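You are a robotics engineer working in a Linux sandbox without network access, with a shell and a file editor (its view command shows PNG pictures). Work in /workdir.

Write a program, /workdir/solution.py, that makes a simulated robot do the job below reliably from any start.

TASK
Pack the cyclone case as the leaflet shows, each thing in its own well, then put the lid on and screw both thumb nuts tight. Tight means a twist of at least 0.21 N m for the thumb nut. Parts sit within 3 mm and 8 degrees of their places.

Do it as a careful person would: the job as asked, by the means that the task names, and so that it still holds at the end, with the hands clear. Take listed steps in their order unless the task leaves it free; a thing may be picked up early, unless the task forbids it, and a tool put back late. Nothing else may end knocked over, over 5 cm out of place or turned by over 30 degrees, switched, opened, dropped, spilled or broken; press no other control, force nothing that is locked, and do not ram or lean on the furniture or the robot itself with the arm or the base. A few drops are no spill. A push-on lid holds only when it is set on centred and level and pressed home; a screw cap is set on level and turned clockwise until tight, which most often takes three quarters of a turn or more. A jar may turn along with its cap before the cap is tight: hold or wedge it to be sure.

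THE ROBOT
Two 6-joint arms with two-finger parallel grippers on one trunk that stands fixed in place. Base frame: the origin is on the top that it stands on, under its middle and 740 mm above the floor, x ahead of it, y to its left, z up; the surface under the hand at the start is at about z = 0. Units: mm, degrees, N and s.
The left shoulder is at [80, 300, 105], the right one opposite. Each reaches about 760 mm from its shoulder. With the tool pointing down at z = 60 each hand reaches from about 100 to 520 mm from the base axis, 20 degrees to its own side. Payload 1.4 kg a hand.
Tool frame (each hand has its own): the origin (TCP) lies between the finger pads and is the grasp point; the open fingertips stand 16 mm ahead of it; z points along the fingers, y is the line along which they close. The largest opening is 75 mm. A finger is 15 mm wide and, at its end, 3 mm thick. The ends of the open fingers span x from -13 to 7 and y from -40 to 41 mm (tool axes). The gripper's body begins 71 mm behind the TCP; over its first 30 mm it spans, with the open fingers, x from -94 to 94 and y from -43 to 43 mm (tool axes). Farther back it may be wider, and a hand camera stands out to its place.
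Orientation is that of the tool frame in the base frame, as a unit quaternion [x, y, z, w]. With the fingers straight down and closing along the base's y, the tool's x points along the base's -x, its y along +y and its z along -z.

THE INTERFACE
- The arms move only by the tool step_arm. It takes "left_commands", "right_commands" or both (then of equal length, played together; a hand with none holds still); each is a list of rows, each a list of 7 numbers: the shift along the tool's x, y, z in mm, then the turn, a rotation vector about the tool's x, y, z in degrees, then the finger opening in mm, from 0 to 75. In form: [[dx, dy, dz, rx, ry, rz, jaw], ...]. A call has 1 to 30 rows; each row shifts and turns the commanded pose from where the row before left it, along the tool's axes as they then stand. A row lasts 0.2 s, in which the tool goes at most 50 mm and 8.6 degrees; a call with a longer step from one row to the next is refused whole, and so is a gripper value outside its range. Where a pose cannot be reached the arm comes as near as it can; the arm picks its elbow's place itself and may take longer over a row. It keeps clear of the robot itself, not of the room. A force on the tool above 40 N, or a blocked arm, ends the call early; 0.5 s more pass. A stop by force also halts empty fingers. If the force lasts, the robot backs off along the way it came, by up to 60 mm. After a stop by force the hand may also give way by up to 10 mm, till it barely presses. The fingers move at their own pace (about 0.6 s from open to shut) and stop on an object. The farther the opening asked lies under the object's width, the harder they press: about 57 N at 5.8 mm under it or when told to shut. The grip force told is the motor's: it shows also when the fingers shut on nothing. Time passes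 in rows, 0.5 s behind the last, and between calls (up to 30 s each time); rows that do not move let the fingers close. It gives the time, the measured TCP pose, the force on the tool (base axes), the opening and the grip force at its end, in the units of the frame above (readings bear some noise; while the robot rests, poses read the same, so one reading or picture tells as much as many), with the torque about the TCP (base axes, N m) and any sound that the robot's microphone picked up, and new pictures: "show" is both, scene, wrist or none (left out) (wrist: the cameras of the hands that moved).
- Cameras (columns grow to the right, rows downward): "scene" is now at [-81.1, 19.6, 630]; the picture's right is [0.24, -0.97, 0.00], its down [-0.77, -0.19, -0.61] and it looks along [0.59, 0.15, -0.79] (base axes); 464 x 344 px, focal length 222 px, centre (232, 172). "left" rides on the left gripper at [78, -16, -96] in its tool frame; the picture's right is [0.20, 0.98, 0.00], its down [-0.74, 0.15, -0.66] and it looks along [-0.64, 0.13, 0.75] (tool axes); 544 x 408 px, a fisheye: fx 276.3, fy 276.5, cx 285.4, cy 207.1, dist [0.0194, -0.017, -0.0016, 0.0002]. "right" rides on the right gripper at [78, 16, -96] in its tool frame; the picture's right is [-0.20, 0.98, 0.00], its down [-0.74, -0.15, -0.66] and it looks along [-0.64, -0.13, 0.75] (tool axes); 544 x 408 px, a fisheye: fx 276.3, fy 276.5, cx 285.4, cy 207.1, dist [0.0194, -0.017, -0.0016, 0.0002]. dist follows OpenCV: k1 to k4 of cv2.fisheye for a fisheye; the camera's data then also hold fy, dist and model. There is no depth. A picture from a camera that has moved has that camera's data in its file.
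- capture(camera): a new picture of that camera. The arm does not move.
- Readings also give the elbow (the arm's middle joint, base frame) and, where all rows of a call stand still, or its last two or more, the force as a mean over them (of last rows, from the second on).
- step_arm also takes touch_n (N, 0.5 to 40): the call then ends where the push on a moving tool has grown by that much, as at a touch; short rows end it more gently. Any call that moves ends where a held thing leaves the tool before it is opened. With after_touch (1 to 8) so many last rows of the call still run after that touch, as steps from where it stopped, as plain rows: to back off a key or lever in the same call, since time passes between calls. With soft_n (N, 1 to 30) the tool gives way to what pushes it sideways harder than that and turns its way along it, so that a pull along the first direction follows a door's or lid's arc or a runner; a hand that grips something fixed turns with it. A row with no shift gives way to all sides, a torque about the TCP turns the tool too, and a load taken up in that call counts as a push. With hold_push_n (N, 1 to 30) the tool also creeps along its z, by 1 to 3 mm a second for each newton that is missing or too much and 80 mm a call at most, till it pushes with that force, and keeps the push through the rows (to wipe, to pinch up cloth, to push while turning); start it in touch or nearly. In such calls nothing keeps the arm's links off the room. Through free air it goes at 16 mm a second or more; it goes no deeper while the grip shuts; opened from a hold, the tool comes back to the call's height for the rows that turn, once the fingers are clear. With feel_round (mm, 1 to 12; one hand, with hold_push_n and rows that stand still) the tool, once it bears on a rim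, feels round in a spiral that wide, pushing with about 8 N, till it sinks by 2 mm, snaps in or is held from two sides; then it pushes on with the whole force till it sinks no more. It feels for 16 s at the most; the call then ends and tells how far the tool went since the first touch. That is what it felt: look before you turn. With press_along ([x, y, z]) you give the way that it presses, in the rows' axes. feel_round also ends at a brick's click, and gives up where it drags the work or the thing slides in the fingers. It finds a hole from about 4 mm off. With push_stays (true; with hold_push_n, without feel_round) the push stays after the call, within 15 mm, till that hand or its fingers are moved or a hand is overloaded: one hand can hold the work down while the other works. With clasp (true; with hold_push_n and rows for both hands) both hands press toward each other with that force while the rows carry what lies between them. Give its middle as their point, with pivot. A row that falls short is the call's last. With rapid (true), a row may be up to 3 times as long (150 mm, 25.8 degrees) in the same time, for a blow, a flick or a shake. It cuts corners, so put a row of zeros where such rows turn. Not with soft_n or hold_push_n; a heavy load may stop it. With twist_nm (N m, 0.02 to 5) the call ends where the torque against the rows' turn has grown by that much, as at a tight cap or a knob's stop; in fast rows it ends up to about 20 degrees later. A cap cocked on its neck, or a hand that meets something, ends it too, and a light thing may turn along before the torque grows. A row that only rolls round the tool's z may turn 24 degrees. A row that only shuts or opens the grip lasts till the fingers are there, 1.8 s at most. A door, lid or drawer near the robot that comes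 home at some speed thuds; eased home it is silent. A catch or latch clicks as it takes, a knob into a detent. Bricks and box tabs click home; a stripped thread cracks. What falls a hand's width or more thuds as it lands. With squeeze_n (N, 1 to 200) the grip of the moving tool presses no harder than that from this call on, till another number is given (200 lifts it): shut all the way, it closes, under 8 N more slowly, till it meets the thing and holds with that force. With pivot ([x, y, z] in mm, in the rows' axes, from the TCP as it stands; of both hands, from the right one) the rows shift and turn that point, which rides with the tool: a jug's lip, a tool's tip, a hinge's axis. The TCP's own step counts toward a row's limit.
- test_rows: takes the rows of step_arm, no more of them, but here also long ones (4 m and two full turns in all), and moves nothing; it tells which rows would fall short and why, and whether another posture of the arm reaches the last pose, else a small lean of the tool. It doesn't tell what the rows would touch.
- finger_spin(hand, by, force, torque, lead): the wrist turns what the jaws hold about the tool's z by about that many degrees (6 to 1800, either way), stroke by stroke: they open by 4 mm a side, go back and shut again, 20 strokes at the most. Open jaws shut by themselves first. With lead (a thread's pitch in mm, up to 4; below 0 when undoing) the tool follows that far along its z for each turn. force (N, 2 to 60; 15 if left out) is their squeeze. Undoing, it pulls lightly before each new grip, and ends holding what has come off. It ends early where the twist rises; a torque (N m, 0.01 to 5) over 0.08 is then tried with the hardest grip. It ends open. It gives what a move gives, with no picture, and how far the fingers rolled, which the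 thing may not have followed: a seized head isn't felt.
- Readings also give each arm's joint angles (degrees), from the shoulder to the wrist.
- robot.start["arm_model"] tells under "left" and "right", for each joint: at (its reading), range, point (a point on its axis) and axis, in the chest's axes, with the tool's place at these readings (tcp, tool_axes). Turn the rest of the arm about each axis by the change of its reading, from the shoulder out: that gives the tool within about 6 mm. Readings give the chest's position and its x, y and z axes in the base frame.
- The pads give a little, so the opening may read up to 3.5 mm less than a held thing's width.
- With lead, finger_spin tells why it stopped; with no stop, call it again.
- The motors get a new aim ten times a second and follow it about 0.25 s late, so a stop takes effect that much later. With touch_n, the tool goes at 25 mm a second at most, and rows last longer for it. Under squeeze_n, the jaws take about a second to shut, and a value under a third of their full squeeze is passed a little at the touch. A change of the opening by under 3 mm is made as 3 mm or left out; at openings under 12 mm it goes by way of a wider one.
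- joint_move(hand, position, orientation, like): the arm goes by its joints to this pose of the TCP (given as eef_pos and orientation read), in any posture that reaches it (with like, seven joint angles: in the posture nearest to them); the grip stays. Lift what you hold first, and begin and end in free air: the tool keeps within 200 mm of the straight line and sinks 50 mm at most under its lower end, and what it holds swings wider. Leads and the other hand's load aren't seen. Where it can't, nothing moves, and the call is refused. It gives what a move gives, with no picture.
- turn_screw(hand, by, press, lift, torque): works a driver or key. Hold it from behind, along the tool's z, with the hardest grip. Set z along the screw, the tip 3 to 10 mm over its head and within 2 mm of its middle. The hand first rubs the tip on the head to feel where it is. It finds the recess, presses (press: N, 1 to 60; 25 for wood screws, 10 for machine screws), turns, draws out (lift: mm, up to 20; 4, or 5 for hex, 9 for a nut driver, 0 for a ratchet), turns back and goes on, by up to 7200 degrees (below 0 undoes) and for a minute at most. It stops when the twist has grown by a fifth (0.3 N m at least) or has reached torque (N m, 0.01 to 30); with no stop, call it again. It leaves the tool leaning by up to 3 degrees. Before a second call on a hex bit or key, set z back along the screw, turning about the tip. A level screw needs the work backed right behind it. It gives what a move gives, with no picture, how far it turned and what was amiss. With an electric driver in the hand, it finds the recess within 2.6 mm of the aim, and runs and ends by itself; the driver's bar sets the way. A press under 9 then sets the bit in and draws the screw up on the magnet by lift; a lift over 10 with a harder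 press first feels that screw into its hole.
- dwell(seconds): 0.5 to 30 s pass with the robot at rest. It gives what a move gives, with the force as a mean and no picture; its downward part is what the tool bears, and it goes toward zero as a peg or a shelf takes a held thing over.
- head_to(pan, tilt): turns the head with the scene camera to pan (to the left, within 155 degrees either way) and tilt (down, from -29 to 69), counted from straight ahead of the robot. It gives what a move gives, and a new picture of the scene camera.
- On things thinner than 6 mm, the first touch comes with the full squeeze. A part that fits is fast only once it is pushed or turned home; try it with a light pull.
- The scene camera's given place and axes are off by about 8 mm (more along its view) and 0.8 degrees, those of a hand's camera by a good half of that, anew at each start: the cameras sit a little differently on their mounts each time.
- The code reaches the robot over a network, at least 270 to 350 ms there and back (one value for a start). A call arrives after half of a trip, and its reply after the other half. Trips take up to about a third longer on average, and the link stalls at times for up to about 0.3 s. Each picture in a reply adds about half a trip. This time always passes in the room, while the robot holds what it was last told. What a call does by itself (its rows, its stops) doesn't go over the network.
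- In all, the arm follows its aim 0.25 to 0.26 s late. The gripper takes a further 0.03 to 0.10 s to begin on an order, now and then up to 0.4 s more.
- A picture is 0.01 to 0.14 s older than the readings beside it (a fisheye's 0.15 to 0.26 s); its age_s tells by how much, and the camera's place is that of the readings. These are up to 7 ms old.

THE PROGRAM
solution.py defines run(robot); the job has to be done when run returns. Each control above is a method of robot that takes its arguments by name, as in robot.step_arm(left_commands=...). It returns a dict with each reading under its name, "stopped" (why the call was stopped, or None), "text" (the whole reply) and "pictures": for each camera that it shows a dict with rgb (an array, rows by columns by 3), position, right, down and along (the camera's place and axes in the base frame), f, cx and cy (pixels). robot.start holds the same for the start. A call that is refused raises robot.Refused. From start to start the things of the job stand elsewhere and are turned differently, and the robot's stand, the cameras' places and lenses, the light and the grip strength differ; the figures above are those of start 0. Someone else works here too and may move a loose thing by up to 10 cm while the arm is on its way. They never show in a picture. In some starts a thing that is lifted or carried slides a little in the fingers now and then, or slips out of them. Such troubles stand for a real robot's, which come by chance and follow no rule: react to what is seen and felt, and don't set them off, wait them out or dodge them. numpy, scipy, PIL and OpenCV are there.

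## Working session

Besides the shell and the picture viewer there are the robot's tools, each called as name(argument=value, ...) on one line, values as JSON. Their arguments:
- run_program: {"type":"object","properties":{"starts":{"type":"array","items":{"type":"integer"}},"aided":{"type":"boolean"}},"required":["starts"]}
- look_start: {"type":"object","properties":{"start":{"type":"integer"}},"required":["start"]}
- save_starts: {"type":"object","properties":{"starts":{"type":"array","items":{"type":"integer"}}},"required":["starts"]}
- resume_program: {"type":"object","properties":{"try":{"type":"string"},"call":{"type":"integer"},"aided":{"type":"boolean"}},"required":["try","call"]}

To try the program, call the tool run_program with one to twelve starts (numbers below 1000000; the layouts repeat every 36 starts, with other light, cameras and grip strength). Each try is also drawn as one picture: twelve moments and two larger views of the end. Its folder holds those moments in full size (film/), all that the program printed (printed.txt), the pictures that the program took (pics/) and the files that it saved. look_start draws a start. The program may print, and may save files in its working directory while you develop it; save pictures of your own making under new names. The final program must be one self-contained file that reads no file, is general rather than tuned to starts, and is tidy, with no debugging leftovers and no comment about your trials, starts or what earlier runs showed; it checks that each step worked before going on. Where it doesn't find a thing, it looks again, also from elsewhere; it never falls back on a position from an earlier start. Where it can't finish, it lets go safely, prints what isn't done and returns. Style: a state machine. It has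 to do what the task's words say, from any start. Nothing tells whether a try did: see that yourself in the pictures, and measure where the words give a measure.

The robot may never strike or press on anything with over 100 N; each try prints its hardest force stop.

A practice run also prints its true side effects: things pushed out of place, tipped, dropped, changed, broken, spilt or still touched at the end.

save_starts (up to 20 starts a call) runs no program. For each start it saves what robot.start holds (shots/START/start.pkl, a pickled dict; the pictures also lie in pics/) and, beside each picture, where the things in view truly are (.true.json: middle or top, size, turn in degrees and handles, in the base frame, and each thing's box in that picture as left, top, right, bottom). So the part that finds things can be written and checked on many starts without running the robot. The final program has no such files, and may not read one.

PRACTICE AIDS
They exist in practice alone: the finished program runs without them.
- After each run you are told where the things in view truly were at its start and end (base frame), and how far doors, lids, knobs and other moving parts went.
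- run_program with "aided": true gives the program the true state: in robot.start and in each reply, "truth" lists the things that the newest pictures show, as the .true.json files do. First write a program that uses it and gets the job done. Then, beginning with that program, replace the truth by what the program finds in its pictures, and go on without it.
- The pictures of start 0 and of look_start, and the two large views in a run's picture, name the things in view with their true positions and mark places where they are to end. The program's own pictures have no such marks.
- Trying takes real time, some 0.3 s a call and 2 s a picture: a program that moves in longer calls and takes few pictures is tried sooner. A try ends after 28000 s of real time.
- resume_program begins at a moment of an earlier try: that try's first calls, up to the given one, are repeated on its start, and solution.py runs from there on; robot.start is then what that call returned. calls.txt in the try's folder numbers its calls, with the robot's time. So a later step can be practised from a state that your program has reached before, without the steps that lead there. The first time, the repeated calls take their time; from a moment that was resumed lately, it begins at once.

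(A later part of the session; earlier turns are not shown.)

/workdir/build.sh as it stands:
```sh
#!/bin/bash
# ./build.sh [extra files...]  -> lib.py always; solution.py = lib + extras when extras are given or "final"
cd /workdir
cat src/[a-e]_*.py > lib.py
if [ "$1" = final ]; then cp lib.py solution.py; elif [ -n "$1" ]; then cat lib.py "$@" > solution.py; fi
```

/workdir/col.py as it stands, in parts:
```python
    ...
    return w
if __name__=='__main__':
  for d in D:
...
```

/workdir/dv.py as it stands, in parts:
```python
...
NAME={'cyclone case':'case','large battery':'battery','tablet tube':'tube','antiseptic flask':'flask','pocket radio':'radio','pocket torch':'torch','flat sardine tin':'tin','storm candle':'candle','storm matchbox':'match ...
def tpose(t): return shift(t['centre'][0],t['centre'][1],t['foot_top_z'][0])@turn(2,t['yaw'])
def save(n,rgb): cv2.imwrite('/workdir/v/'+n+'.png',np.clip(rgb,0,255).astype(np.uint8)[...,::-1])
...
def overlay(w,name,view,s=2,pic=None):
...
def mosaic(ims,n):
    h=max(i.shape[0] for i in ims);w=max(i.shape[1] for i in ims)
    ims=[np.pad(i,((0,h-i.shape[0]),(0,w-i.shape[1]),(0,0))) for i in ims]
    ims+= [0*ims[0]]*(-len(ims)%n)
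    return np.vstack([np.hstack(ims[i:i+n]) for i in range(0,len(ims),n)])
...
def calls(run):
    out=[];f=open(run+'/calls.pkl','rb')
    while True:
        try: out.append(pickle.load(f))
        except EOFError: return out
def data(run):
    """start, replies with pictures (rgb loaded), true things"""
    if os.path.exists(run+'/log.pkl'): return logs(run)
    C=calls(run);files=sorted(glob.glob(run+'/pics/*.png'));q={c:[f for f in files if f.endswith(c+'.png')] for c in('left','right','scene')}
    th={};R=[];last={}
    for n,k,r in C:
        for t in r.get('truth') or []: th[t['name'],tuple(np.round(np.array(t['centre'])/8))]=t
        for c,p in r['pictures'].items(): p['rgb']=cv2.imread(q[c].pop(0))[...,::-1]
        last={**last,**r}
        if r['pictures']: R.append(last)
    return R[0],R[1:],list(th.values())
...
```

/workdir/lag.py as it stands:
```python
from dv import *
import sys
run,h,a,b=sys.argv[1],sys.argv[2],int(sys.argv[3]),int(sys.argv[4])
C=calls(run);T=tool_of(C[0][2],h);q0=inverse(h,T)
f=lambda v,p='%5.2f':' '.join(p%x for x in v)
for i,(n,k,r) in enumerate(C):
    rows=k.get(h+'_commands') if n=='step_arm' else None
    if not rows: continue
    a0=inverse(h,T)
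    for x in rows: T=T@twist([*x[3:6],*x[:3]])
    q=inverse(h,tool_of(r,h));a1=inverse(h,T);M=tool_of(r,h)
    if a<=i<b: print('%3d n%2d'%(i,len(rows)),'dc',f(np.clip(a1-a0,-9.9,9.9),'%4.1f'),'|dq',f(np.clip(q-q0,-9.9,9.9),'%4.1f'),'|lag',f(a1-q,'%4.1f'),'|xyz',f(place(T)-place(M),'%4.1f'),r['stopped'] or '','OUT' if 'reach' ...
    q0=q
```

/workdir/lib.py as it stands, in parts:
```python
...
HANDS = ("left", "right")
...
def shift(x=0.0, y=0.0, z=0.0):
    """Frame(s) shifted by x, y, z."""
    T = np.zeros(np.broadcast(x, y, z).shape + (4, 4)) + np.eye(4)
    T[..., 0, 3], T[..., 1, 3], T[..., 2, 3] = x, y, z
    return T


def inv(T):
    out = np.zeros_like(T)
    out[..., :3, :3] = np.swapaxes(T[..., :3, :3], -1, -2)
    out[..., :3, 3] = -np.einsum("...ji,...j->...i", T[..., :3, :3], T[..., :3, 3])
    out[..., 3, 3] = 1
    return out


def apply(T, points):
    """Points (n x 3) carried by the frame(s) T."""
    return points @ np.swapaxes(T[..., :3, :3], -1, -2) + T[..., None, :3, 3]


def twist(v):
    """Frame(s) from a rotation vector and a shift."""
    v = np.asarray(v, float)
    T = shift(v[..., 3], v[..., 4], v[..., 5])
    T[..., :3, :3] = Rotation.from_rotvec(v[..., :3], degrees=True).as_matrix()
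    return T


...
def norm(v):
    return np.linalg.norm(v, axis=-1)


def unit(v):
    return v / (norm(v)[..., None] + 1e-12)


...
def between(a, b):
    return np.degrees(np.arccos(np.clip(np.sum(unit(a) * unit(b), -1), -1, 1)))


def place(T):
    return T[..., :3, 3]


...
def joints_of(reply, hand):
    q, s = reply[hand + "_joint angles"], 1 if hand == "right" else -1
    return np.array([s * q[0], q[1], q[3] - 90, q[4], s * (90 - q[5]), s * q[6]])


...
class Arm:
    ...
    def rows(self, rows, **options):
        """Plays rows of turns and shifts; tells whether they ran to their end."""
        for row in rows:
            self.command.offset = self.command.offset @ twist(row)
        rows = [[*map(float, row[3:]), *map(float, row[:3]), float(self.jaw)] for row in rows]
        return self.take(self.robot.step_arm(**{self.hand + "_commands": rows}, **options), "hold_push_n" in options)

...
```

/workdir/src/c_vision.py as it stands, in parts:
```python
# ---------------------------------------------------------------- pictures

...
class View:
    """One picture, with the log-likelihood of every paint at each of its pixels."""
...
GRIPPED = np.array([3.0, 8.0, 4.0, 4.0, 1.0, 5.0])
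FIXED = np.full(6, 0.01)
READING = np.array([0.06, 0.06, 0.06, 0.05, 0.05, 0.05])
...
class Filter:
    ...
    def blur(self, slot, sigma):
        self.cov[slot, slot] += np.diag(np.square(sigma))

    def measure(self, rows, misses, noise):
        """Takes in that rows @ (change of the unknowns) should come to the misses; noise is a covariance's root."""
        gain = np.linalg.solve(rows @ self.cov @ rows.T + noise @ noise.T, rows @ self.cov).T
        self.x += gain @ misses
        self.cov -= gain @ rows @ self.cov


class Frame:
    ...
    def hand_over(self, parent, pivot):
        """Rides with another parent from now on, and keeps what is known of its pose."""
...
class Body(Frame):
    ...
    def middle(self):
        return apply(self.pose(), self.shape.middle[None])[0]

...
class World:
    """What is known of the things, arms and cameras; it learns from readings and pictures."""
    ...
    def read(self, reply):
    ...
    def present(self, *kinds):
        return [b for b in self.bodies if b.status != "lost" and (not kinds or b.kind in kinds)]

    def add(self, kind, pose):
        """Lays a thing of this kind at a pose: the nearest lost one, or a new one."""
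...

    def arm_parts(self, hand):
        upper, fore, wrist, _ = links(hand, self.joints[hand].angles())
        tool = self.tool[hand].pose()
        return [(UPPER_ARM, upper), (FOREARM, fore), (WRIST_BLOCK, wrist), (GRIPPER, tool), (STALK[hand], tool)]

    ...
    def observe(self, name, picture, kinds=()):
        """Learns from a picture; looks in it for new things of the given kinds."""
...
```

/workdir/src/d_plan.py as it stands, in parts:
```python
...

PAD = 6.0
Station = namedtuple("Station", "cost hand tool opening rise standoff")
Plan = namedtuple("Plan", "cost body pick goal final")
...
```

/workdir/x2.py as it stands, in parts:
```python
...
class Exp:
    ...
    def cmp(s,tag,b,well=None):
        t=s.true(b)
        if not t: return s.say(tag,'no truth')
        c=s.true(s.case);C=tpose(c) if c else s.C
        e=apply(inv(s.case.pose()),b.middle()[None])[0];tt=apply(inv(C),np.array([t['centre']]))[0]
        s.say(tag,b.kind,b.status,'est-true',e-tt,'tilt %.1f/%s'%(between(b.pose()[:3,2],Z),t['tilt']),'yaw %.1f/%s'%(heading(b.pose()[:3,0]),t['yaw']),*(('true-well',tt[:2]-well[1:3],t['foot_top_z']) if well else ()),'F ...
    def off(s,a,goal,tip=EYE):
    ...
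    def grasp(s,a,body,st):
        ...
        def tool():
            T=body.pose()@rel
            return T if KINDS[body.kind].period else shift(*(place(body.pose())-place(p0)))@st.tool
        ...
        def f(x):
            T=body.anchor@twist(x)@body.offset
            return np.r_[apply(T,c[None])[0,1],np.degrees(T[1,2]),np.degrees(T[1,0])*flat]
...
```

```bash
cd /workdir; cut -c1-200 runs/015_start2/log.txt | sed 's/  */ /g' | grep -v "go \|standoff\|hover\|hold miss\|load\|above\|lifted" | head -110
```

```text
[10 25] ==== ('battery', -112.0, 71.0, 12.0) left pitch 10 7.931889004152399 55
[14 39] servo [ 0.14 -0.31 0.01 0.48 -0.33 0.07] 
[16 42] servo [-0.17 0.05 -0.08 -0.29 0.8 0.48] 
[17 44] grip 32.2 30.9
[22 55] servo [ 0.02 -0.06 3.71 2.31 -2.24 -1.33] 
[23 56] servo [-0.08 -0.05 3.8 0.57 0.1 0.84] 
[24 57] aim battery held est-true [-1.84 0.72 0.24] tilt 1.7/0 yaw 40.8/41.0 true-well [ 0.28 -1.7 ] [46.0, 108.0] F [-4.9 3.5 -2.8] w 32.2
[25 59] servo [-0.27 0.02 0.18 -2.27 -0.87 0.46] 
[26 60] servo [ 0.01 0.29 -0.08 -2.85 -0.22 1.39] 
[27 61] servo [ 0.03 0.31 -0.08 -2.58 -0.41 1.07] 
[28 62] servo [ 0.13 0.24 0.19 -2.06 -0.42 0.36] 
[29 82] FEEL None [-1.74 4.24 -0.61 -2.56 0.41 -2.86]
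[29 82] down [-1.74 4.24 -0.61 -2.54 0.41 24.64] 
[30 83] in battery held est-true [-2.6 0.5 2.33] tilt 0.8/4 yaw 44.8/45.0 true-well [ 1.69 -0.29] [11.0, 75.0] F [ 4.4 -0.6 6.7] w 32.3
[31 84] seat [-0.18 0.92 -0.08 -1.37 -0.48 -4.63]
[34 88] done battery packed est-true [ 13.26 2.76 -13.85] tilt 1.5/0 yaw 43.4/44.0 true-well [-0.43 0.42] [12.0, 73.0] F [-1.6 1.5 -1.6] w 41.2
[34 88] ==== ('battery', -68.0, 71.0, 12.0) left pitch 20 8.464377965915762 55
[37 99] servo [ 1.34 0.33 0.32 -0.54 5.31 -8.32] 
[38 100] servo [0.25 0.03 0.07 0.95 1.67 0.21] 
[40 103] servo [ 0.33 -0.21 0.17 2.05 1.84 -2.53] 
[41 104] servo [ 0.33 -0.08 0.1 1.15 1.76 -2.63] 
[42 106] grip 32.2 30.3
[48 120] servo [ 0.77 -0.15 -3.43 -0.58 2.19 -2.05] 
[49 121] servo [ 0.54 -0.06 -3.22 -1.35 1.47 -1.25] 
[50 122] servo [ 0.42 -0.03 -3.18 -1.38 0.97 -0.94] 
[51 124] aim battery held est-true [-1.53 -0.36 4.45] tilt 1.5/1 yaw 167.8/168.0 true-well [-0.59 0.42] [36.0, 97.0] F [ 2.7 -1.9 -0.4] w 32.2
[52 125] servo [-0.56 -0.4 -4.27 -0.24 -0.7 6.76] 
[53 126] servo [-0.6 -0.29 -3.52 -0.38 -0.61 3.67] 
[54 127] servo [-0.45 -0.28 -3.58 -0.39 -0.58 3.06] 
[55 128] servo [-0.45 -0.27 -3.5 -0.19 -0.19 3.06] 
[56 130] down [-0.29 -0.05 -4.71 -0.22 -0.28 5.16] 
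[57 131] in battery held est-true [-1.61 -0.14 5.39] tilt 4.1/1 yaw 169.2/169.0 true-well [0.82 0.42] [28.0, 89.0] F [-0.2 0. 0.4] w 32.2
[58 132] seat [-1.39 0.6 -8.6 -0.38 -1.37 -8.48]
[61 136] done battery packed est-true [-2.17 2.6 7.81] tilt 2.0/0 yaw 173.1/170.0 true-well [ 0.12 -0.29] [12.0, 73.0] F [-2.7 1.4 -1.6] w 41.2
[61 136] ==== ('battery', -24.0, 71.0, 12.0) left pitch 20 9.051993459723178 55
[64 142] servo [-0.12 -0.04 0.14 -1.26 2.01 0.68] 
[65 143] servo [ 0.02 -0.1 -0.17 0.59 0.59 0.79] 
[67 146] servo [ 0.12 0.09 -0.28 -1.03 -0.88 -2.53] 
[68 148] grip 32.2 30.8
[73 156] servo [ 0.24 -0.42 -4.9 1.05 0.74 2.47] 
[74 157] aim battery held est-true [10.45 -1.14 -5.58] tilt 7.6/17 yaw -18.6/-22.0 true-well [-4.28 -1.7 ] [39.0, 110.0] F [-0.9 -0.1 -0.6] w 32.2
[75 159] servo [ 0.56 -0.8 -9.22 2.04 3.06 -0.01] 
[76 160] servo [ 0.44 -0.79 -8.94 1.93 3.01 1.95] 
[77 161] servo [ 0.25 -0.52 -8.76 1.91 2.87 2.12] 
[78 162] servo [ 0.27 -0.51 -8.6 2.06 2.41 1.98] 
[79 181] FEEL None [ -2.2 7.19 -9.87 -2.21 3.62 -22.31]
[79 181] down [-2.2 7.19 -9.87 -2.15 3.62 5.19] 
[80 182] in battery held est-true [ 5.67 0.9 -5.63] tilt 7.3/20 yaw -16.4/-22.0 true-well [-2.87 2.54] [34.0, 107.0] F [-2. 4.6 4.1] w 32.2
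[81 184] seat [ -2.92 5.35 -8.07 -5.15 0.31 -23.1 ]
[84 189] done battery packed est-true [-24.52 1.85 -14.08] tilt 0.3/103 yaw -17.0/-60.0 true-well [30.36 1.83] [27.0, 85.0] F [-0.7 -1.2 -1.7] w 41.1
[84 189] ==== ('battery', 20.0, 71.0, 12.0) right pitch 20 8.348555670819065 55
[89 203] servo [-0.02 -0.74 0.15 2.78 -0.6 2.43] 
[90 204] servo [-0. -0.06 -0.07 -0.22 -0.91 0.68] 
[92 207] servo [ 0.12 -0.52 -0.06 3.58 -0.83 0.81] 
[93 208] servo [ 0.07 -0.42 0.08 1.9 -0.51 0.72] 
[94 210] grip 32.5 30.4
[99 220] servo [ -1.3 1.81 0.91 -2.6 0.01 -22.36] 
[100 222] servo [ -1.34 1.85 0.82 -2.72 0.27 -21.75] 
[101 223] servo [ -1.27 1.82 0.6 -2.2 -0.39 -20.94] 
[102 224] aim battery held est-true [ 2.56 -0.2 -1.25] tilt 3.4/4 yaw -146.0/-146.0 true-well [-3.03 -0.29] [70.0, 134.0] F [-3.1 -3.4 11.8] w 32.5
[103 226] servo [ -2.6 2.43 -0.07 -3.52 -4.31 -27.33] 
[104 227] servo [ -2.87 2.94 -0.05 -6.63 -6.51 -27.05] 
[105 228] servo [ -2.71 2.69 0.12 -7.92 -5.63 -26.71] 
[106 230] servo [ -3.15 3.28 -0.09 -8.81 -9.23 -26.02] 
[107 232] down [ -8.22 9.3 0.4 -41.69 -35.07 -23.12] 
[108 233] in battery held est-true [ 1.51 0.13 -0.19] tilt 15.0/23 yaw -151.3/-146.0 true-well [-50.41 1.83] [64.0, 133.0] F [ 1.3 0. 15.2] w 32.3
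[109 236] servo [ -7.72 6.35 8.84 -32.13 -26.04 -27.1 ] 
[110 238] servo [ -6.89 6.77 4.78 -23.88 -20.96 -34.75] stopped in row 3 (right hand): the arm was blocked; the commanded pose is now the measured one
[111 240] servo [ -4.84 5.21 2.89 -21.21 -18.03 -30.3 ] stopped in row 5 (right hand): the arm was blocked; the commanded pose is now the measured one
[112 242] servo [ -5.28 5.85 2.24 -21.68 -18.49 -31.13] stopped in row 4 (right hand): the arm was blocked; the commanded pose is now the measured one
[113 246] down [ -6.99 7.88 1.91 -28.04 -23.3 -36.32] stopped in row 12 (right hand): the arm was blocked; the commanded pose is now the measured one
[114 247] in battery held est-true [-1.46 0.88 -3.15] tilt 4.2/3 yaw -149.1/-137.0 true-well [-28.49 1.12] [71.0, 135.0] F [-0.2 0.4 0.3] w 32.2
[115 250] servo [ -4.67 3.52 2.78 -9.44 -10.91 -29.47] stopped in row 5 (right hand): the arm was blocked; the commanded pose is now the measured one
[116 252] servo [ -4.9 4.5 2.09 -13.92 -14.09 -29.57] stopped in row 4 (right hand): the arm was blocked; the commanded pose is now the measured one
[117 254] servo [ -4.59 4.4 1.73 -12.39 -14.07 -27.73] stopped in row 4 (right hand): the arm was blocked; the commanded pose is now the measured one
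[118 256] servo [ -4.33 4.45 1.32 -12.61 -14.41 -28.29] stopped in row 4 (right hand): the arm was blocked; the commanded pose is now the measured one
[119 260] down [ -6.38 6.48 1.13 -17.21 -18.58 -33.96] stopped in row 11 (right hand): the arm was blocked; the commanded pose is now the measured one
[120 261] in battery held est-true [21.07 -4.79 -2.1 ] tilt 8.3/6 yaw -146.6/-130.0 true-well [-18.59 -3.12] [71.0, 136.0] F [ 0.2 -0.4 -0.3] w 32.1
[121 264] servo [ -5.32 3.1 15.27 -12.46 -18.02 -28.99] stopped in row 4 (right hand): the arm was blocked; the commanded pose is now the measured one
[122 266] servo [ -5.73 3.67 9.36 -10.11 -19.32 -27.57] stopped in row 4 (right hand): the arm was blocked; the commanded pose is now the measured one
[123 268] servo [ -4.86 3.63 7.39 -11.14 -19.5 -26.6 ] stopped in row 4 (right hand): the arm was blocked; the commanded pose is now the measured one
[124 270] servo [ -5.55 4.84 5.37 -12.71 -21.3 -29.9 ] stopped in row 4 (right hand): the arm was blocked; the commanded pose is now the measured one
[125 274] down [ -6.37 6.01 3.56 -16.52 -20.14 -31.63] stopped in row 12 (right hand): the arm was blocked; the commanded pose is now the measured one
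[126 275] in battery held est-true [37.97 0.89 -7.99] tilt 7.5/6 yaw -130.4/-111.0 true-well [-43.33 -2.41] [71.0, 136.0] F [ 0.3 -0.3 0.3] w 32.1
[127 278] servo [ -2.66 4.06 21.52 -26.14 -2.51 -14.75] stopped in row 4 (right hand): the arm was blocked; the commanded pose is now the measured one
[128 279] servo [ 1.92 0.5 16.95 -3.41 8.61 11.68] 
[129 280] servo [ 2.16 -1.42 13.59 6.29 6.43 12.06] 
[130 281] servo [ 1.29 -1.85 10.69 4.68 2.76 12.53] 
[131 282] down [-0.71 -0.76 7.95 2.9 -0.68 8.39] 
[132 283] in battery held est-true [ 41.87 -4.79 -13.51] tilt 21.6/12 yaw -121.0/-98.0 true-well [-39.09 1.83] [36.0, 104.0] F [ 0.2 -0.8 11.6] w 32.1
[133 286] seat [ -1.5 -4.69 -4.65 9.79 -0.45 -21.24]
[136 290] done battery packed est-true [ 53.74 -12.3 9.41] tilt 5.3/32 yaw -104.9/-71.0 true-well [-49.7 9.61] [24.0, 100.0] F [-0.5 0.1 -2. ] w 41.1
[136 290] NO PLAN ('flask', 107.3, 71.0, 12.0)
[136 290] NO PLAN ('tube', 63.2, 71.0, 12.0)
[136 290] ==== ('torch', 56.2, 21.0, 29.0) right pitch 20 10.272841848093933 39
[139 297] servo [-0.07 -0.36 -0.42 3.97 4.73 -0.86] 
[140 298] servo [-0.05 -0.15 -0.19 -0.1 -1.61 0.31] 
[142 301] servo [ 0.45 -0.37 -0.05 1.61 1.64 2.83] 
[143 302] servo [-0.51 0.08 -0.1 -0.66 -3.83 -2.98] 
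[144 304] grip 23.6 31.2
[149 312] servo [-0.42 2.51 0.37 -7.73 -0.38 -8.61] 
[150 314] servo [-0.07 1.02 0.52 -6.23 1.69 0.55] 
[151 315] servo [-0.14 0.76 0.53 -4.94 1.44 -1.74] 
[152 316] aim torch held est-true [ 27.95 -27.28 0.59] tilt 0.8/2 yaw -100.2/-100.0 true-well [-25.09 34.15] [45.0, 79.0] F [ 1.9 -0.8 1. ] w 23.6
[153 317] servo [-0.38 1.29 0.6 -8.33 0.89 1.86] 
[154 318] servo [ 0.08 0.73 0.46 -5.25 2.23 -0.33] 
[155 319] servo [-0.56 -0.97 -0.21 2.25 -0.19 1.51] 
[156 320] servo [ 0.01 -0.29 -0.24 1.45 0.11 1.19] 
[157 338] FEEL None stops so far: 15 [ -4.54 3.45 -0.93 4.05 2.01 -10.86]
[157 338] down [-4.54 3.45 -0.93 4.07 2.03 -0.36] 
```

```bash
cd /workdir; python - <<'E'
s=open('src/c_vision.py').read()
s=s.replace('''    def arm_parts(self, hand):''','''    def grasp(self, hand, body):
        """The fingers have shut on a body, which centres and squares it between them."""
        pivot, pose = self.tool[hand].pose() @ shift(z=PAD), body.pose()
        across = unit(np.cross(pivot[:3, 1], pose[:3, 2]))
        pivot[:3, :3] = np.c_[across, pivot[:3, 1], np.cross(across, pivot[:3, 1])]
        centre = apply(inv(pose), place(pivot)[None]) * (body.free[2], 0, 1)
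        body.hand_over(self.tool[hand], pivot)
        body.status = "held"
        self.state.blur(body.slot, np.array([3, 1.5, 5, 0.7, 5, 0.5]) * body.free)
        poses = body.anchor @ twist(np.vstack([np.zeros(6), 0.01 * np.eye(6)])) @ body.offset
        misses = np.c_[apply(poses, centre)[:, 0, 1], np.degrees(poses[:, 1, [2, 0]]) * (1, body.free[2])]
        rows = np.zeros((3, len(self.state.x)))
        rows[:, body.slot] = (misses[1:] - misses[0]).T / 0.01
        self.state.measure(rows, -misses[0], np.diag([0.4, 0.7, 0.7]))

    def arm_parts(self, hand):''')
s=s.replace("FIXED = np.full","PAD = 6.0\nFIXED = np.full")
open('src/c_vision.py','w').write(s)
s=open('src/d_plan.py').read()
s=s.replace("PAD = 6.0\n","")
open('src/d_plan.py','w').write(s)
E
./build.sh
cat > replay.py <<'E'
from dv import *
import sys
def steps(run):
    C=calls(run);files=sorted(glob.glob(run+'/pics/*.png'));q={c:[f for f in files if f.endswith(c+'.png')] for c in('left','right','scene')}
    for n,k,r in C:
        for c,p in r['pictures'].items(): p['rgb']=cv2.imread(q[c].pop(0))[...,::-1]
        yield n,k,r
def true_of(r,b):
    c=[t for t in r.get('truth') or [] if NAME.get(t['name'])==b.kind]
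    return min(c,key=lambda t:norm(np.array(t['centre'])-b.middle())) if c else None
def replay(run,upto=9999,show=(),verbose=True):
    ims=[];held={}
    for i,(n,k,r) in enumerate(steps(run)):
        if i>upto: break
        if i==0:
            w=World(r)
            for c,p in r['pictures'].items(): View(w.lens[c],p)
            for t in r['truth']:
                if t['name'] in NAME:
                    b=w.add(NAME[t['name']],tpose(t))
                    if b.kind=='case': C=tpose(t);w.add('leaflet',C@shift(y=268));case=b
            if not w.present('lid'): w.add('lid',C@shift(-373,-100))
            continue
        if 'left_width' in r: w.read(r)
        for h in HANDS:
            rows=k.get(h+'_commands')
            if not rows: continue
            if rows[-1][6]==0 and h not in held and r[h+'_width']>5:
                held[h]=min(w.present(),key=lambda b:norm(b.middle()-place(w.tool[h].pose())));w.grasp(h,held[h])
            elif rows[-1][6]>0 and h in held:
                b=held.pop(h);b.hand_over(case,shift(*b.middle()));b.status='packed';w.state.blur(b.slot,np.array([1,1,1,1,1,5.])*b.free)
        for c,p in r['pictures'].items():
            v=w.observe(c,p);b=held.get(c)
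            if b and verbose:
                t=true_of(r,b);e=apply(inv(case.pose()),b.middle()[None])[0];tt=apply(inv(C),np.array([t['centre']]))[0]
                print(i,b.kind,b.status,e-tt,'tilt %.1f/%s'%(between(b.pose()[:3,2],Z),t['tilt']),b.support if hasattr(b,'support') else '',case.support,'cam',w.state.x[w.camera[c].slot].round(1))
            if i in show: ims.append(overlay(w,c,v,2,p['rgb']))
    return w,ims
if __name__=='__main__':
    show=eval(sys.argv[3]) if len(sys.argv)>3 else ()
    w,ims=replay(sys.argv[1],int(sys.argv[2]),show)
    if ims: save('o',mosaic(ims,2))
E
python replay.py runs/015_start2 80 "(24,51,72,74)"
```

```text
19 battery held [-0.28  0.37 -1.24] tilt 0.1/0 (np.int64(66), 72) (np.int64(144), 148) cam [-0.7  0.  -0.  -4.3  0.3  2.4]
21 battery held [-0.56 -0.02 -2.44] tilt 0.3/0 (np.int64(64), 71) (np.int64(496), 522) cam [-0.8 -0.  -0.  -4.2  0.3  2.4]
24 battery held [-1.84  0.72  0.24] tilt 1.7/0 (np.int64(39), 72) (np.int64(387), 415) cam [-0.8 -0.  -0.  -4.2  0.3  2.4]
30 battery held [-2.6   0.5   2.33] tilt 0.8/4 (np.int64(27), 64) (np.int64(371), 411) cam [-0.7 -0.1  0.  -4.1  0.4  2.3]
44 battery held [ 0.75 -0.44 -2.14] tilt 0.4/0 (np.int64(45), 60) (np.int64(577), 624) cam [-0.8 -0.  -0.  -4.2  0.3  2.4]
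47 battery held [-0.84  4.04  3.02] tilt 4.5/2 (np.int64(20), 59) (np.int64(426), 449) cam [-0.8 -0.1 -0.  -4.1  0.3  2.4]
51 battery held [-0.54  0.11 -0.54] tilt 3.2/1 (np.int64(30), 49) (np.int64(452), 483) cam [-0.8 -0.1 -0.  -4.1  0.3  2.4]
57 battery held [-1.41 -1.18  7.04] tilt 8.6/1 (np.int64(15), 43) (np.int64(462), 499) cam [-0.8 -0.1  0.  -4.1  0.3  2.4]
70 battery held [-1.47  0.02 -1.  ] tilt 0.8/0 (np.int64(53), 58) (np.int64(485), 545) cam [-0.8 -0.1 -0.  -4.1  0.3  2.4]
72 battery held [-0.81  0.69 -3.05] tilt 2.7/3 (np.int64(50), 57) (np.int64(443), 467) cam [-0.8 -0.1 -0.  -4.1  0.3  2.4]
74 battery held [-0.89  0.61 -0.98] tilt 17.4/17 (np.int64(44), 58) (np.int64(390), 421) cam [-0.8 -0.1 -0.  -4.1  0.3  2.4]
80 battery held [-4.28  1.45  0.5 ] tilt 31.3/20 (np.int64(7), 50) (np.int64(423), 451) cam [-0.8 -0.1 -0.  -4.1  0.3  2.4]
```

View /workdir/v/o.png

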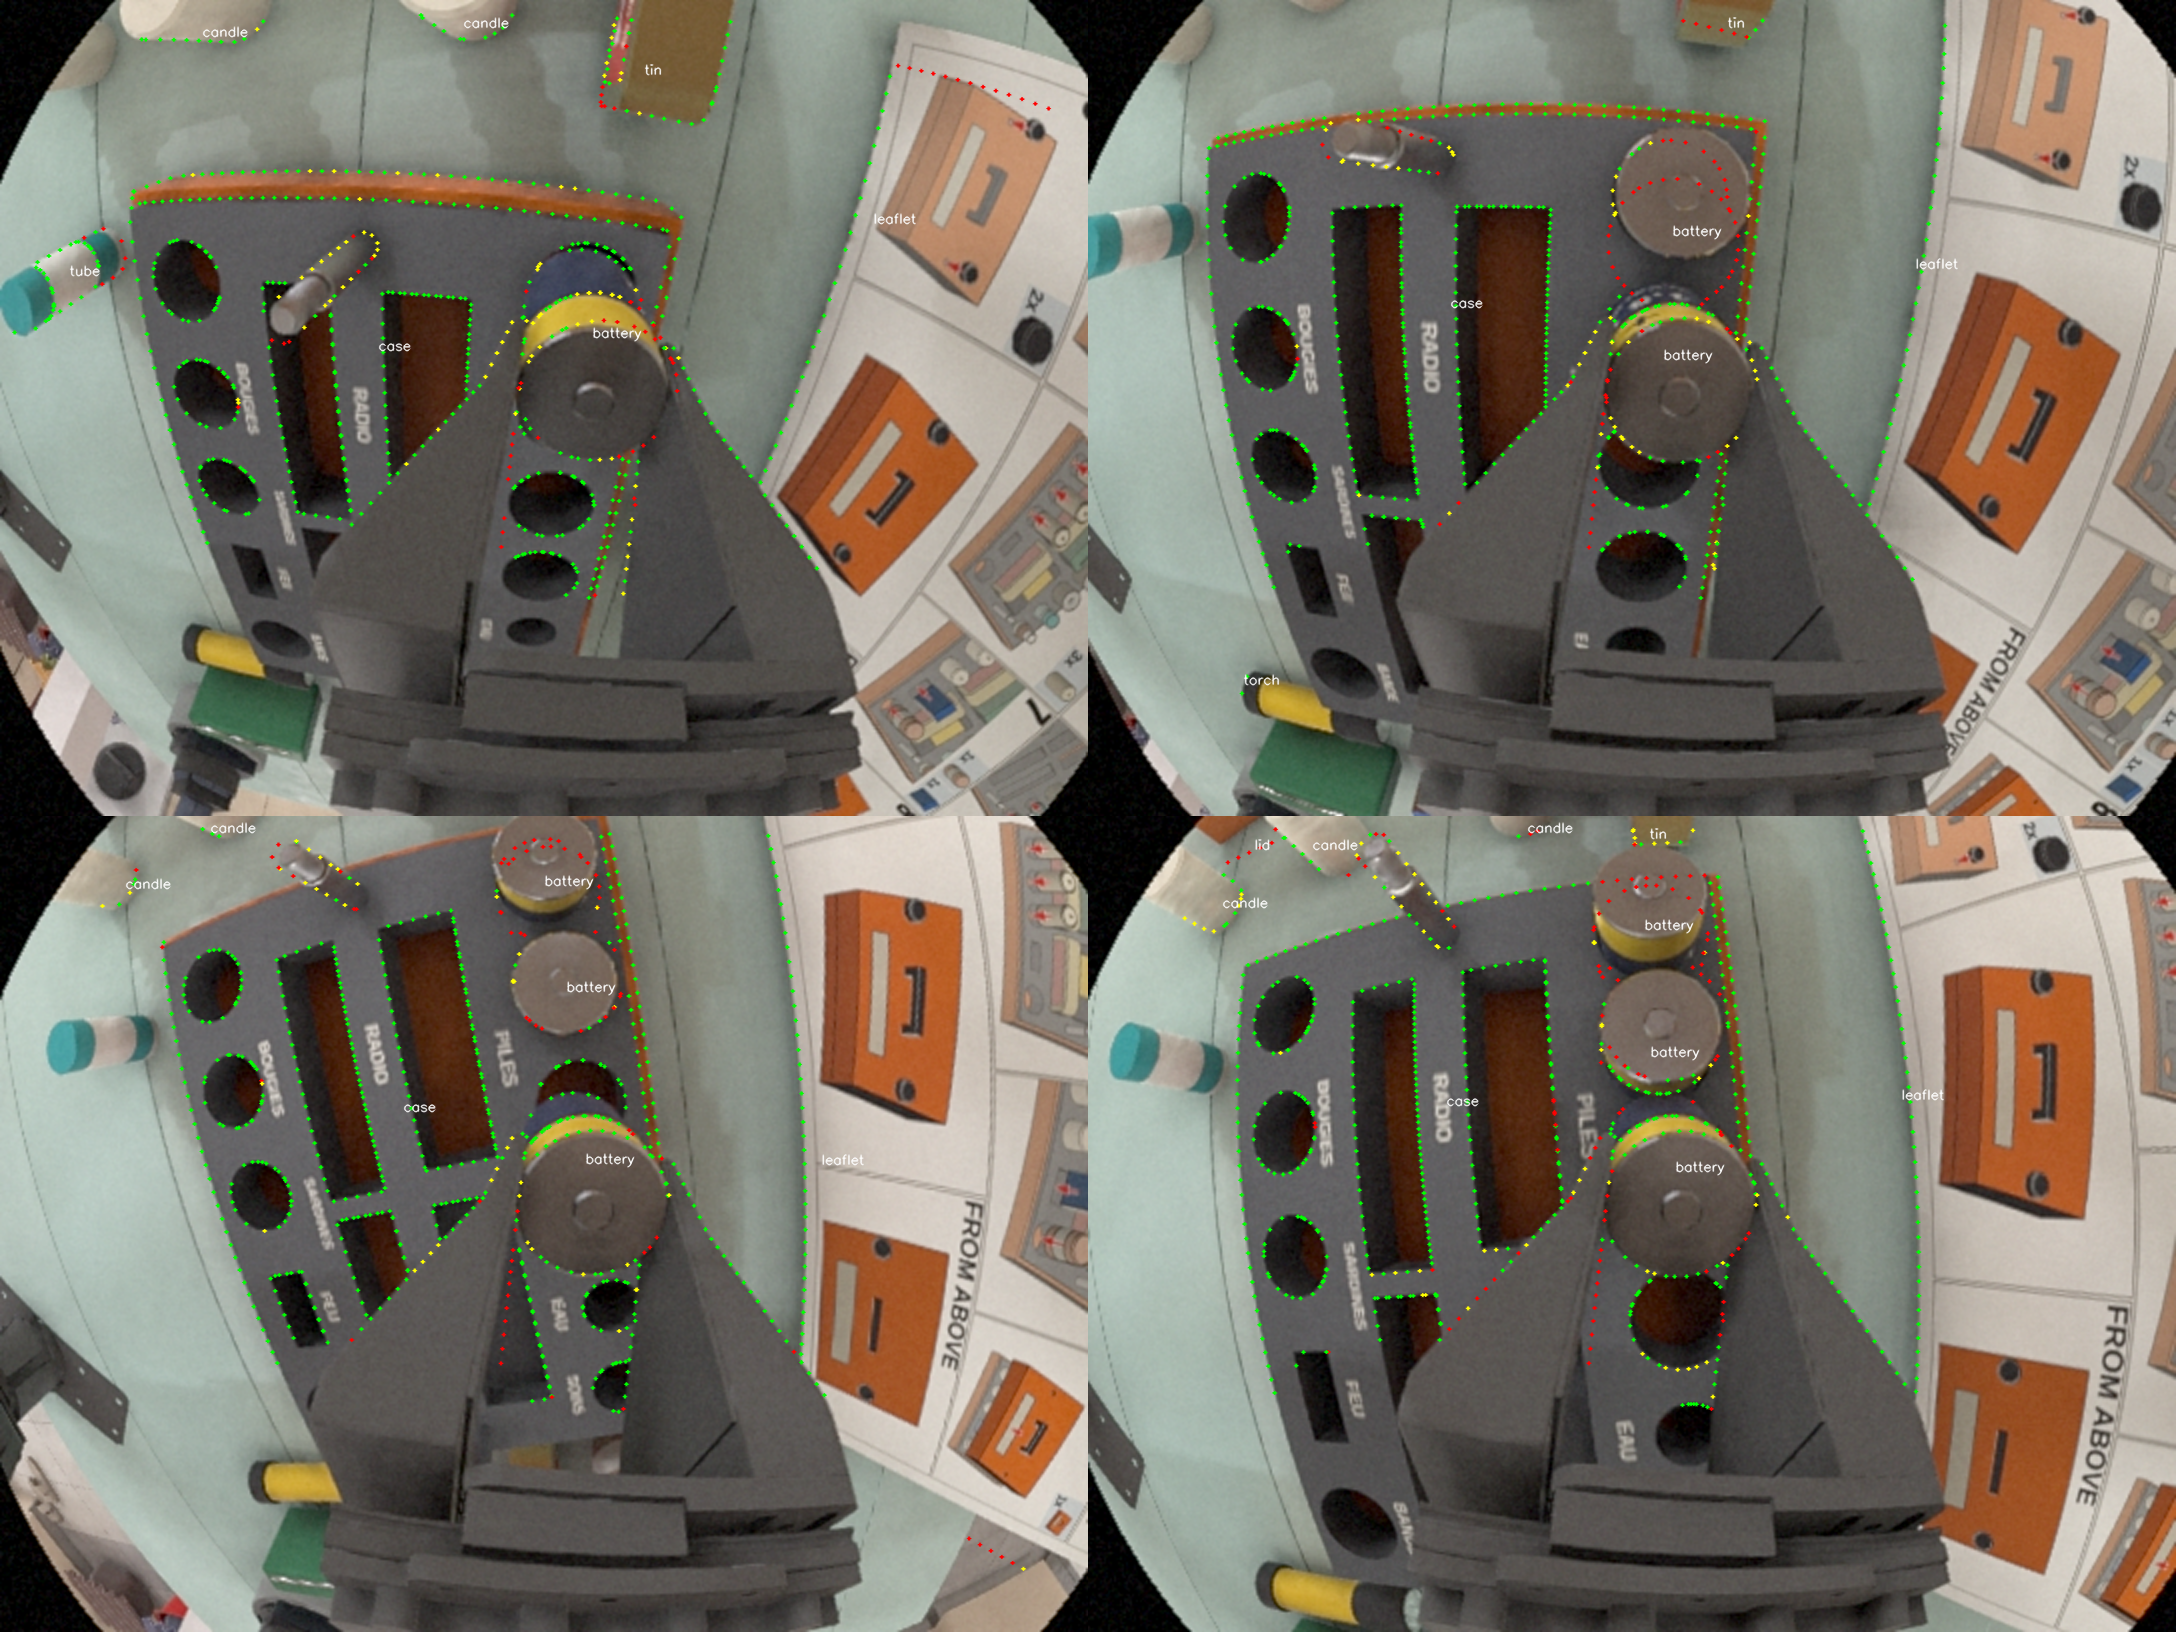

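```bash
cd /workdir; python lag.py runs/015_start2 left 22 29; python lag.py runs/015_start2 left 48 51;  python lag.py runs/015_start2 left 75 79; python - <<'E'
from dv import *
C=calls('runs/015_start2')
for i in (25,28,29,48,76): print(i,joints_of(C[i][2],'left'))
print(C[29][2]['text'][-420:])
E
cat crops.py fitp.py col.py train.py
```

```text
 22 n 3 dc  1.7  9.2 -9.7 -1.2 -1.2  5.4 |dq  1.7  8.5 -8.2 -1.4 -0.2  5.6 |lag  0.3  1.1 -1.8 -0.3  0.3  0.6 |xyz  8.2 -1.5  0.8  
 23 n 1 dc -0.4  0.3 -0.3  0.4  0.6 -0.8 |dq -0.2  0.9 -1.0  0.2  0.1 -0.1 |lag  0.1  0.4 -1.1 -0.1  0.8 -0.1 |xyz  5.1  0.2  2.9  
 24 n 1 dc  0.0  0.0  0.0  0.0  0.0  0.0 |dq -0.0  0.1 -0.1  0.1  0.0 -0.0 |lag  0.1  0.4 -1.0 -0.2  0.8 -0.1 |xyz  5.1  0.5  2.8  
 25 n 1 dc -1.1 -2.1  4.2 -3.0  1.7 -4.5 |dq -0.9 -0.5  2.7 -2.6  1.5 -4.4 |lag -0.2 -1.2  0.5 -0.6  1.0 -0.2 |xyz  1.5  0.6  8.3  
 26 n 1 dc -0.0 -0.1  0.1  0.2 -0.9 -0.6 |dq  0.0 -0.2  0.6 -0.7 -0.1 -0.2 |lag -0.2 -1.0 -0.0  0.3  0.1 -0.6 |xyz -1.5 -0.5  8.2  
 27 n 1 dc -0.0 -0.2  0.1  0.3  0.1  0.5 |dq  0.0 -0.1  0.1 -0.0 -0.0  0.0 |lag -0.2 -1.2 -0.0  0.6  0.2 -0.1 |xyz -2.1 -0.1  9.2  
 28 n 1 dc -0.0 -0.1 -0.1  0.1 -0.0  0.2 |dq  0.0 -0.3  0.2 -0.0 -0.2  0.3 |lag -0.3 -1.0 -0.3  0.7  0.4 -0.2 |xyz -1.6 -0.5  9.3  
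 48 n 2 dc -1.0 -1.0  9.9 -9.9  2.1 -5.0 |dq -0.4  2.8  4.3 -7.6  1.5 -3.8 |lag  2.0  2.3 -15.8 12.9  1.5  1.9 |xyz 13.7 13.4 55.4  
 49 n 1 dc  0.1 -0.9  0.6 -0.3  0.3  1.0 |dq  0.0  0.1  0.0 -0.1  0.2  0.2 |lag  2.0  1.3 -15.3 12.6  1.6  2.7 |xyz 13.2 14.1 60.7  
 50 n 1 dc -0.0 -0.5  0.2 -0.1  0.1  0.1 |dq  0.0 -0.0  0.1 -0.0  0.1  0.1 |lag  1.9  0.8 -15.2 12.6  1.6  2.6 |xyz 12.6 14.1 63.7  
 75 n 2 dc -1.6 -2.2  4.6 -4.8  6.4 -4.1 |dq -1.6 -0.3  2.8 -3.4  5.6 -4.5 |lag  2.4 -4.1 -7.6  8.6  3.1  2.9 |xyz 13.6 18.3 69.9  
 76 n 1 dc  0.3 -0.3  0.5 -0.6  0.4  1.2 |dq -0.0  0.1  0.4 -0.5  0.2  0.2 |lag  2.7 -4.6 -7.5  8.5  3.4  3.9 |xyz 15.5 20.6 72.9  
 77 n 1 dc  0.0 -0.5  0.4 -0.5  0.3  0.5 |dq -0.1 -0.1  0.4 -0.4  0.2  0.2 |lag  2.8 -4.9 -7.4  8.4  3.4  4.2 |xyz 16.0 21.3 75.6  
 78 n 1 dc  0.1 -0.2  0.3 -0.3  0.1  0.3 |dq  0.0 -0.3  0.4 -0.4 -0.0  0.2 |lag  2.9 -4.9 -7.6  8.5  3.6  4.2 |xyz 16.7 21.7 76.2  
25 [-31.3  41.7 -32.7  79.   10.8 100.4]
28 [-31.3  41.1 -31.8  78.2  10.6 100.4]
29 [-32.9  39.4 -20.9  67.2  14.6  98.3]
48 [-39.3  37.5 -23.1  73.3  19.9  99.2]
76 [-51.8  34.4  -7.9  62.6  42.3  93.9]
ent: [0.0, -0.05, 0.0]
right_width: 75.0
right_finger_force: 0.0
right_joint angles: [-70.0, -21.1, 0.0, 95.2, 80.5, 87.4, -1.0]
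right_elbow: [34.0, -229.7, 351.0]
left joints allow a turn about the tool's z of: [10.0, -220.0]
the left tool went since the first touch: [-0.3, -0.6, -0.1]
chest position: [0.1, 0.0, 104.9]
chest axes: [[1.0, 0.0, 0.0001], [0.0, 1.0, 0.0], [-0.0001, 0.0, 1.0]]
head pan, tilt: [1.2, 58.1]
from dv import *
import col,sys
best={}
for d in col.D:
    if d['name']=='scene': continue
    L=Lens(d['pic'])
    for k,T,t in d['bodies']:
        if k=='nut' or t:
            p=apply(inv(d['cam'])@T,SHAPES[k].middle[None])[0];u=L.pixels(p)
            if 60<u[0]<480 and 45<u[1]<190 and p[2]>0: best.setdefault(k,[]).append((norm(p),id(d),d,u))
ims=[]
for k in sys.argv[1].split(','):
    for far,_,d,u in sorted(best[k],key=lambda x:x[:2])[:int(sys.argv[2])]:
        w=col.rebuild(d);v=View(w.lens[d['name']],d['pic'])
        r=int(max(30,SHAPES[k].radius*276/far*1.05));s=5
        im=np.pad(overlay(w,d['name'],v,s,d['pic']['rgb']),((600,600),(600,600),(0,0)));x,y=np.int32(u*s)+600
        ims.append(cv2.resize(im[y-r*s:y+r*s,x-r*s:x+r*s],(400,400),interpolation=cv2.INTER_AREA))
save('m',mosaic(ims,4))
from dv import *
import col,sys
D=[d for d in col.D if d['name']!='scene']
P=dict(PARAMS)
if os.path.exists('params.pkl'): P.update({k:v for k,v in pickle.load(open('params.pkl','rb')).items() if k in P and k not in sys.argv[2:]})
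names=list(P)
def allshapes(p):
    S=kit(p);S['f0'],S['f1']=finger(p,-1),finger(p,1);return S
def verts(sh): return np.vstack([s.points for s in sh.solids])
Ws=[col.rebuild(d) for d in D]
idx={};sig=[];cur=[]
def var(key,s):
    if key not in idx: idx[key]=np.arange(len(sig),len(sig)+len(s));sig.extend(s);cur.extend([0.]*len(s))
    return idx[key]
ip=var('p',[4.]*len(names));ib=var('bias',[1.,1.])
ref={}
for d,w in zip(D,Ws):
    d['ic']=var(id(d),[2,2,2,8,8,8]);d['im']=var((d['run'],d['name']),list(MOUNT_ERROR))
    for k,b in enumerate(w.bodies):
        key=(d['run'],b.kind,tuple(b.true['centre']) if b.true else k)
        b.i=var(key,[.4,.35,.35] if b.true else [5,5,5]);b.base=ref.setdefault(key,tpose(b.true) if b.true else b.pose())
cur=np.array(cur);sig=np.array(sig)
for d,w in zip(D,Ws): cur[d['im']]=d['x'][w.camera[d['name']].slot]
for it,reach in enumerate(eval(sys.argv[1])):
    p={k:P[k]+cur[i] for k,i in zip(names,ip)};S=allshapes(p)
    dV={k:np.zeros((len(names),len(verts(s)),3)) for k,s in S.items()}
    for j,k in enumerate(names):
        for kk,s in allshapes({**p,k:p[k]+.02}).items(): dV[kk][j]=(verts(s)-verts(S[kk]))/.02
    E={}
    for k,s in S.items():
        e=[];o=0
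        for so in s.solids:
            e.append(o+np.argmin(norm(so.ends[:,:,None]-so.points),-1));o+=len(so.points)
        E[k]=np.vstack(e)
    A=np.diag(1/sig**2);g=-cur/sig**2;st={}
    for d,w in zip(D,Ws):
        h=d['name'];L=w.lens[h];v=View(L,d['pic'])
        cam=d['cam']@twist(cur[d['ic']]);tool=cam@inv(MOUNT[h]@twist(cur[d['im']]))
        w.tool[h].put(None,tool,tool,SAG);w.camera[h].put(None,cam,cam,SAG)
        for b in w.bodies:
            T=b.base@twist([0,0,cur[b.i[0]],*cur[b.i[1:]],0]);b.put(None,T,T,FLAT);b.shape=S[b.kind]
        for f in w.fingers[h]: f.shape=S['f%d'%(f.side>0)]
        for b,local,n,found in w.marks(h,v,reach):
            k=getattr(b,'kind',None) or 'f%d'%(b.side>0)
            good=np.isfinite(found[:,0]);s=st.setdefault(k,[0,0,[]]);s[0]+=len(good);s[1]+=good.sum()
            if good.sum()<3: continue
            local,n,found=local[good],n[good],found[good]
            V=verts(S[k]);a,c=V[E[k][:,0]],V[E[k][:,1]]
            t=np.clip(np.sum((local[:,None]-a)*(c-a),-1)/np.sum((c-a)**2,-1),0,1)
            j=norm(a+t[...,None]*(c-a)-local[:,None]).argmin(1);t=t[np.arange(len(j)),j][:,None]
            dP=dV[k][:,E[k][j,0]]*(1-t)+dV[k][:,E[k][j,1]]*t
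            T=inv(cam)@b.pose();Q=apply(T,local)
            px=L.pixels(Q+np.vstack([np.zeros(3),.01*np.eye(3)])[:,None])
            br=lambda u:np.log(v.rgb.reshape(-1,3)[L.index(u)[0]].mean(-1)+5)
            con=br(found+2*n)-br(found-2*n);Bf=np.c_[np.clip(con,-1.5,1.5),np.zeros(len(n))]
            r=np.sum((found-px[0])*n,1)-Bf@cur[ib];G=np.sum((px[1:]-px[0])*n,2).T/.01;Gl=G@T[:3,:3]
            Jp=np.einsum('pnk,nk->np',dP,Gl);Jc=-np.c_[np.radians(np.cross(Q,G)),G]
            if k[0]=='f' and len(k)==2: I=np.r_[ip,ib,d['im']];J=np.c_[Jp,Bf,Jc]
            else: I=np.r_[ip,ib,d['ic'],b.i];J=np.c_[Jp,Bf,Jc,np.radians(np.cross(local,Gl))[:,2],Gl[:,:2]]
            W=1/(1+(r/(.25*reach))**2)/(.25*max(1,len(r)/60));s[2].append(r)
            A[np.ix_(I,I)]+=J.T*W@J;g[I]+=J.T@(W*r)
    cur+=np.linalg.solve(A,g)
    print(it,' '.join('%s %d%% %.2f'%(k,100*s[1]/s[0],1.48*np.median(abs(np.concatenate(s[2])))) for k,s in st.items() if s[2]),'bias',cur[ib],flush=True)
sd=np.sqrt(np.diag(np.linalg.inv(A)))
p={k:round(float(P[k]+cur[i]),2) for k,i in zip(names,ip)}
print(', '.join('%s=%.2f%s'%(k,p[k],'?' if sd[i]>.5 else '') for k,i in zip(names,ip)))
print('mounts',np.array([cur[i] for k,i in idx.items() if isinstance(k,tuple) and len(k)==2]))
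pickle.dump(p,open('params.pkl','wb'))
for d in D: d['cam']=d['cam']@twist(cur[d['ic']])
s=open('src/b_zkit.py').read();a=s.index('PARAMS = dict(');b=s.index('def finger')
open('src/b_zkit.py','w').write(s[:a]+'PARAMS = dict('+', '.join('%s=%.2f'%x for x in p.items())+')\n\n\n'+s[b:])
from dv import *
D=pickle.load(open('track.pkl','rb'))
S={}
def rebuild(d):
    s=dict(d['reply']);s['pictures']={d['name']:d['pic']};w=World(s);w.lens[d['name']].white=d['white']
    w.state.x[:len(w.state.x)]=d['x'][:len(w.state.x)]
    c=w.camera[d['name']]
    if d['name']=='scene': c.put(None,d['cam'],d['cam'],HEAD_ERROR)
    for k,T,t in d['bodies']: w.add(k,T).true=t
    return w
if __name__=='__main__':
  for d in D:
    if d['name']=='scene': continue
    w=rebuild(d);L=w.lens[d['name']];v=View(L,d['pic'])
    bodies,layers=w.render(d['name']);depth,paint=front(layers);own=layers[0].argmin(0)
    code=(own*32+paint).reshape(L.rows,L.columns).astype(np.uint16)
    ok=(cv2.morphologyEx(code,cv2.MORPH_GRADIENT,np.array([[0,1,0],[1,1,1],[0,1,0]],np.uint8))==0).ravel()&L.inside(L.cells,6)&(depth<600)
    col=np.log(v.rgb.reshape(-1,3)[L.index(L.cells)[0]]/L.white+.08)
    C=w.present('case')[0].pose();P=apply(inv(C)@d['cam'],L.grid*np.minimum(depth,1e4)[:,None])
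    for o in np.unique(own):
        kind=getattr(bodies[o],'kind','finger') if o<len(bodies) else 'ground' if o==len(layers[0])-1 else None
        if kind is None: continue
        m=ok&(own==o)
        if kind=='ground': m&=(abs(P[:,0])<400)&(abs(P[:,1])<200)
        for p in np.unique(paint[m]):
            if p<UNKNOWN: S.setdefault((list(PAINT)[p],kind),[]).append(RANDOM.permutation(col[m&(paint==p)])[:80])
  def fit(c):
    mu=np.median(c,0);cov=np.full((3,3),.05)+np.eye(3)*.01;e=.2
    for _ in range(30):
        x=c-mu;p=(1-e)*np.exp(-.5*np.sum(x@np.linalg.inv(cov)*x,1))/np.sqrt(np.linalg.det(cov)*(2*np.pi)**3);r=p/(p+e*.47)
        mu=r@c/r.sum();x=c-mu;cov=(x.T*r)@x/r.sum()+1e-4*np.eye(3);e=max(1-r.mean(),.02)
    return mu,cov,e
  B=np.array([[1,1,1],[1,-1,0],[0,-1,1.]]);B[0]/=3
  out={}
  for p in PAINT:
    ks=[k for k in S if k[0]==p]
    for k in ks:
        c=np.vstack(S[k]);mu,cov,e=fit(c);print('%-8s %-9s %5d'%(*k,len(c)),B@mu,np.sqrt(np.diag(B@cov@B.T)),'%.2f'%e)
    if ks: out[p]=fit(np.vstack([RANDOM.permutation(np.vstack(S[k]))[:1500] for k in ks]))
  pickle.dump(S,open('colours.pkl','wb'))
  with open('src/b_colours.py','w') as f:
    f.write('# ---------------------------------------------------------------- colours\n# A colour is log(rgb / rgb of the table + 0.08).  Each paint has a mean, the lower triangle of the\n# root of its covariance, and a share of stray pixels such as print and glints.\n\nTABLE_RGB = (110, 125, 115)\nCOLOURS = {\n')
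    for p,(mu,cov,e) in out.items():
        cov=cov*1.3+np.eye(3)*.015**2+np.full((3,3),.1**2)
        l=np.linalg.cholesky(cov)[np.tril_indices(3)]
        e={'table':1.0,'print':.6}.get(p,min(max(e,.03),.3))
        f.write('    "%s": ((%s), (%s), %.2f),\n'%(p,', '.join('%.2f'%x for x in mu),', '.join('%.3f'%x for x in l),e))
    f.write('}\n\n\n')
"""Track the logged pictures from true poses; store poses for colour and size fitting."""
from dv import *
World.review=lambda *a:None
out=[]
for run in RUNS:
    s,R,th=data(run)
    w=World(s);lay_truth(w,th)
    for c in s['pictures']: View(w.lens[c],s['pictures'][c])
    if '008' in run: R=R[3:]+R[:3]
    for rep in range(2):
      for i,r in enumerate(R):
        w.read(r)
        for c,p in r['pictures'].items():
            v=w.observe(c,p,[k for k in('lid','nut') if len(w.present(k))<KINDS[k].count] if c!='scene' else ())
            if rep: out.append(dict(run=run,name=c,pic=p,white=w.lens[c].white,cam=w.camera[c].pose(),reply={k:x for k,x in r.items() if k!='pictures'},x=w.state.x.copy(),
                bodies=[(b.kind,b.pose(),getattr(b,'true',None)) for b in w.present()],parts=[T for _,T in w.scenery(c)[1]]))
    print(run,[(b.kind,place(b.pose()).round(),b.evidence.round()) for b in w.present('lid','nut') if b.evidence],{c:l.white.round() for c,l in w.lens.items()})
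pickle.dump(out,open('track.pkl','wb'))
```

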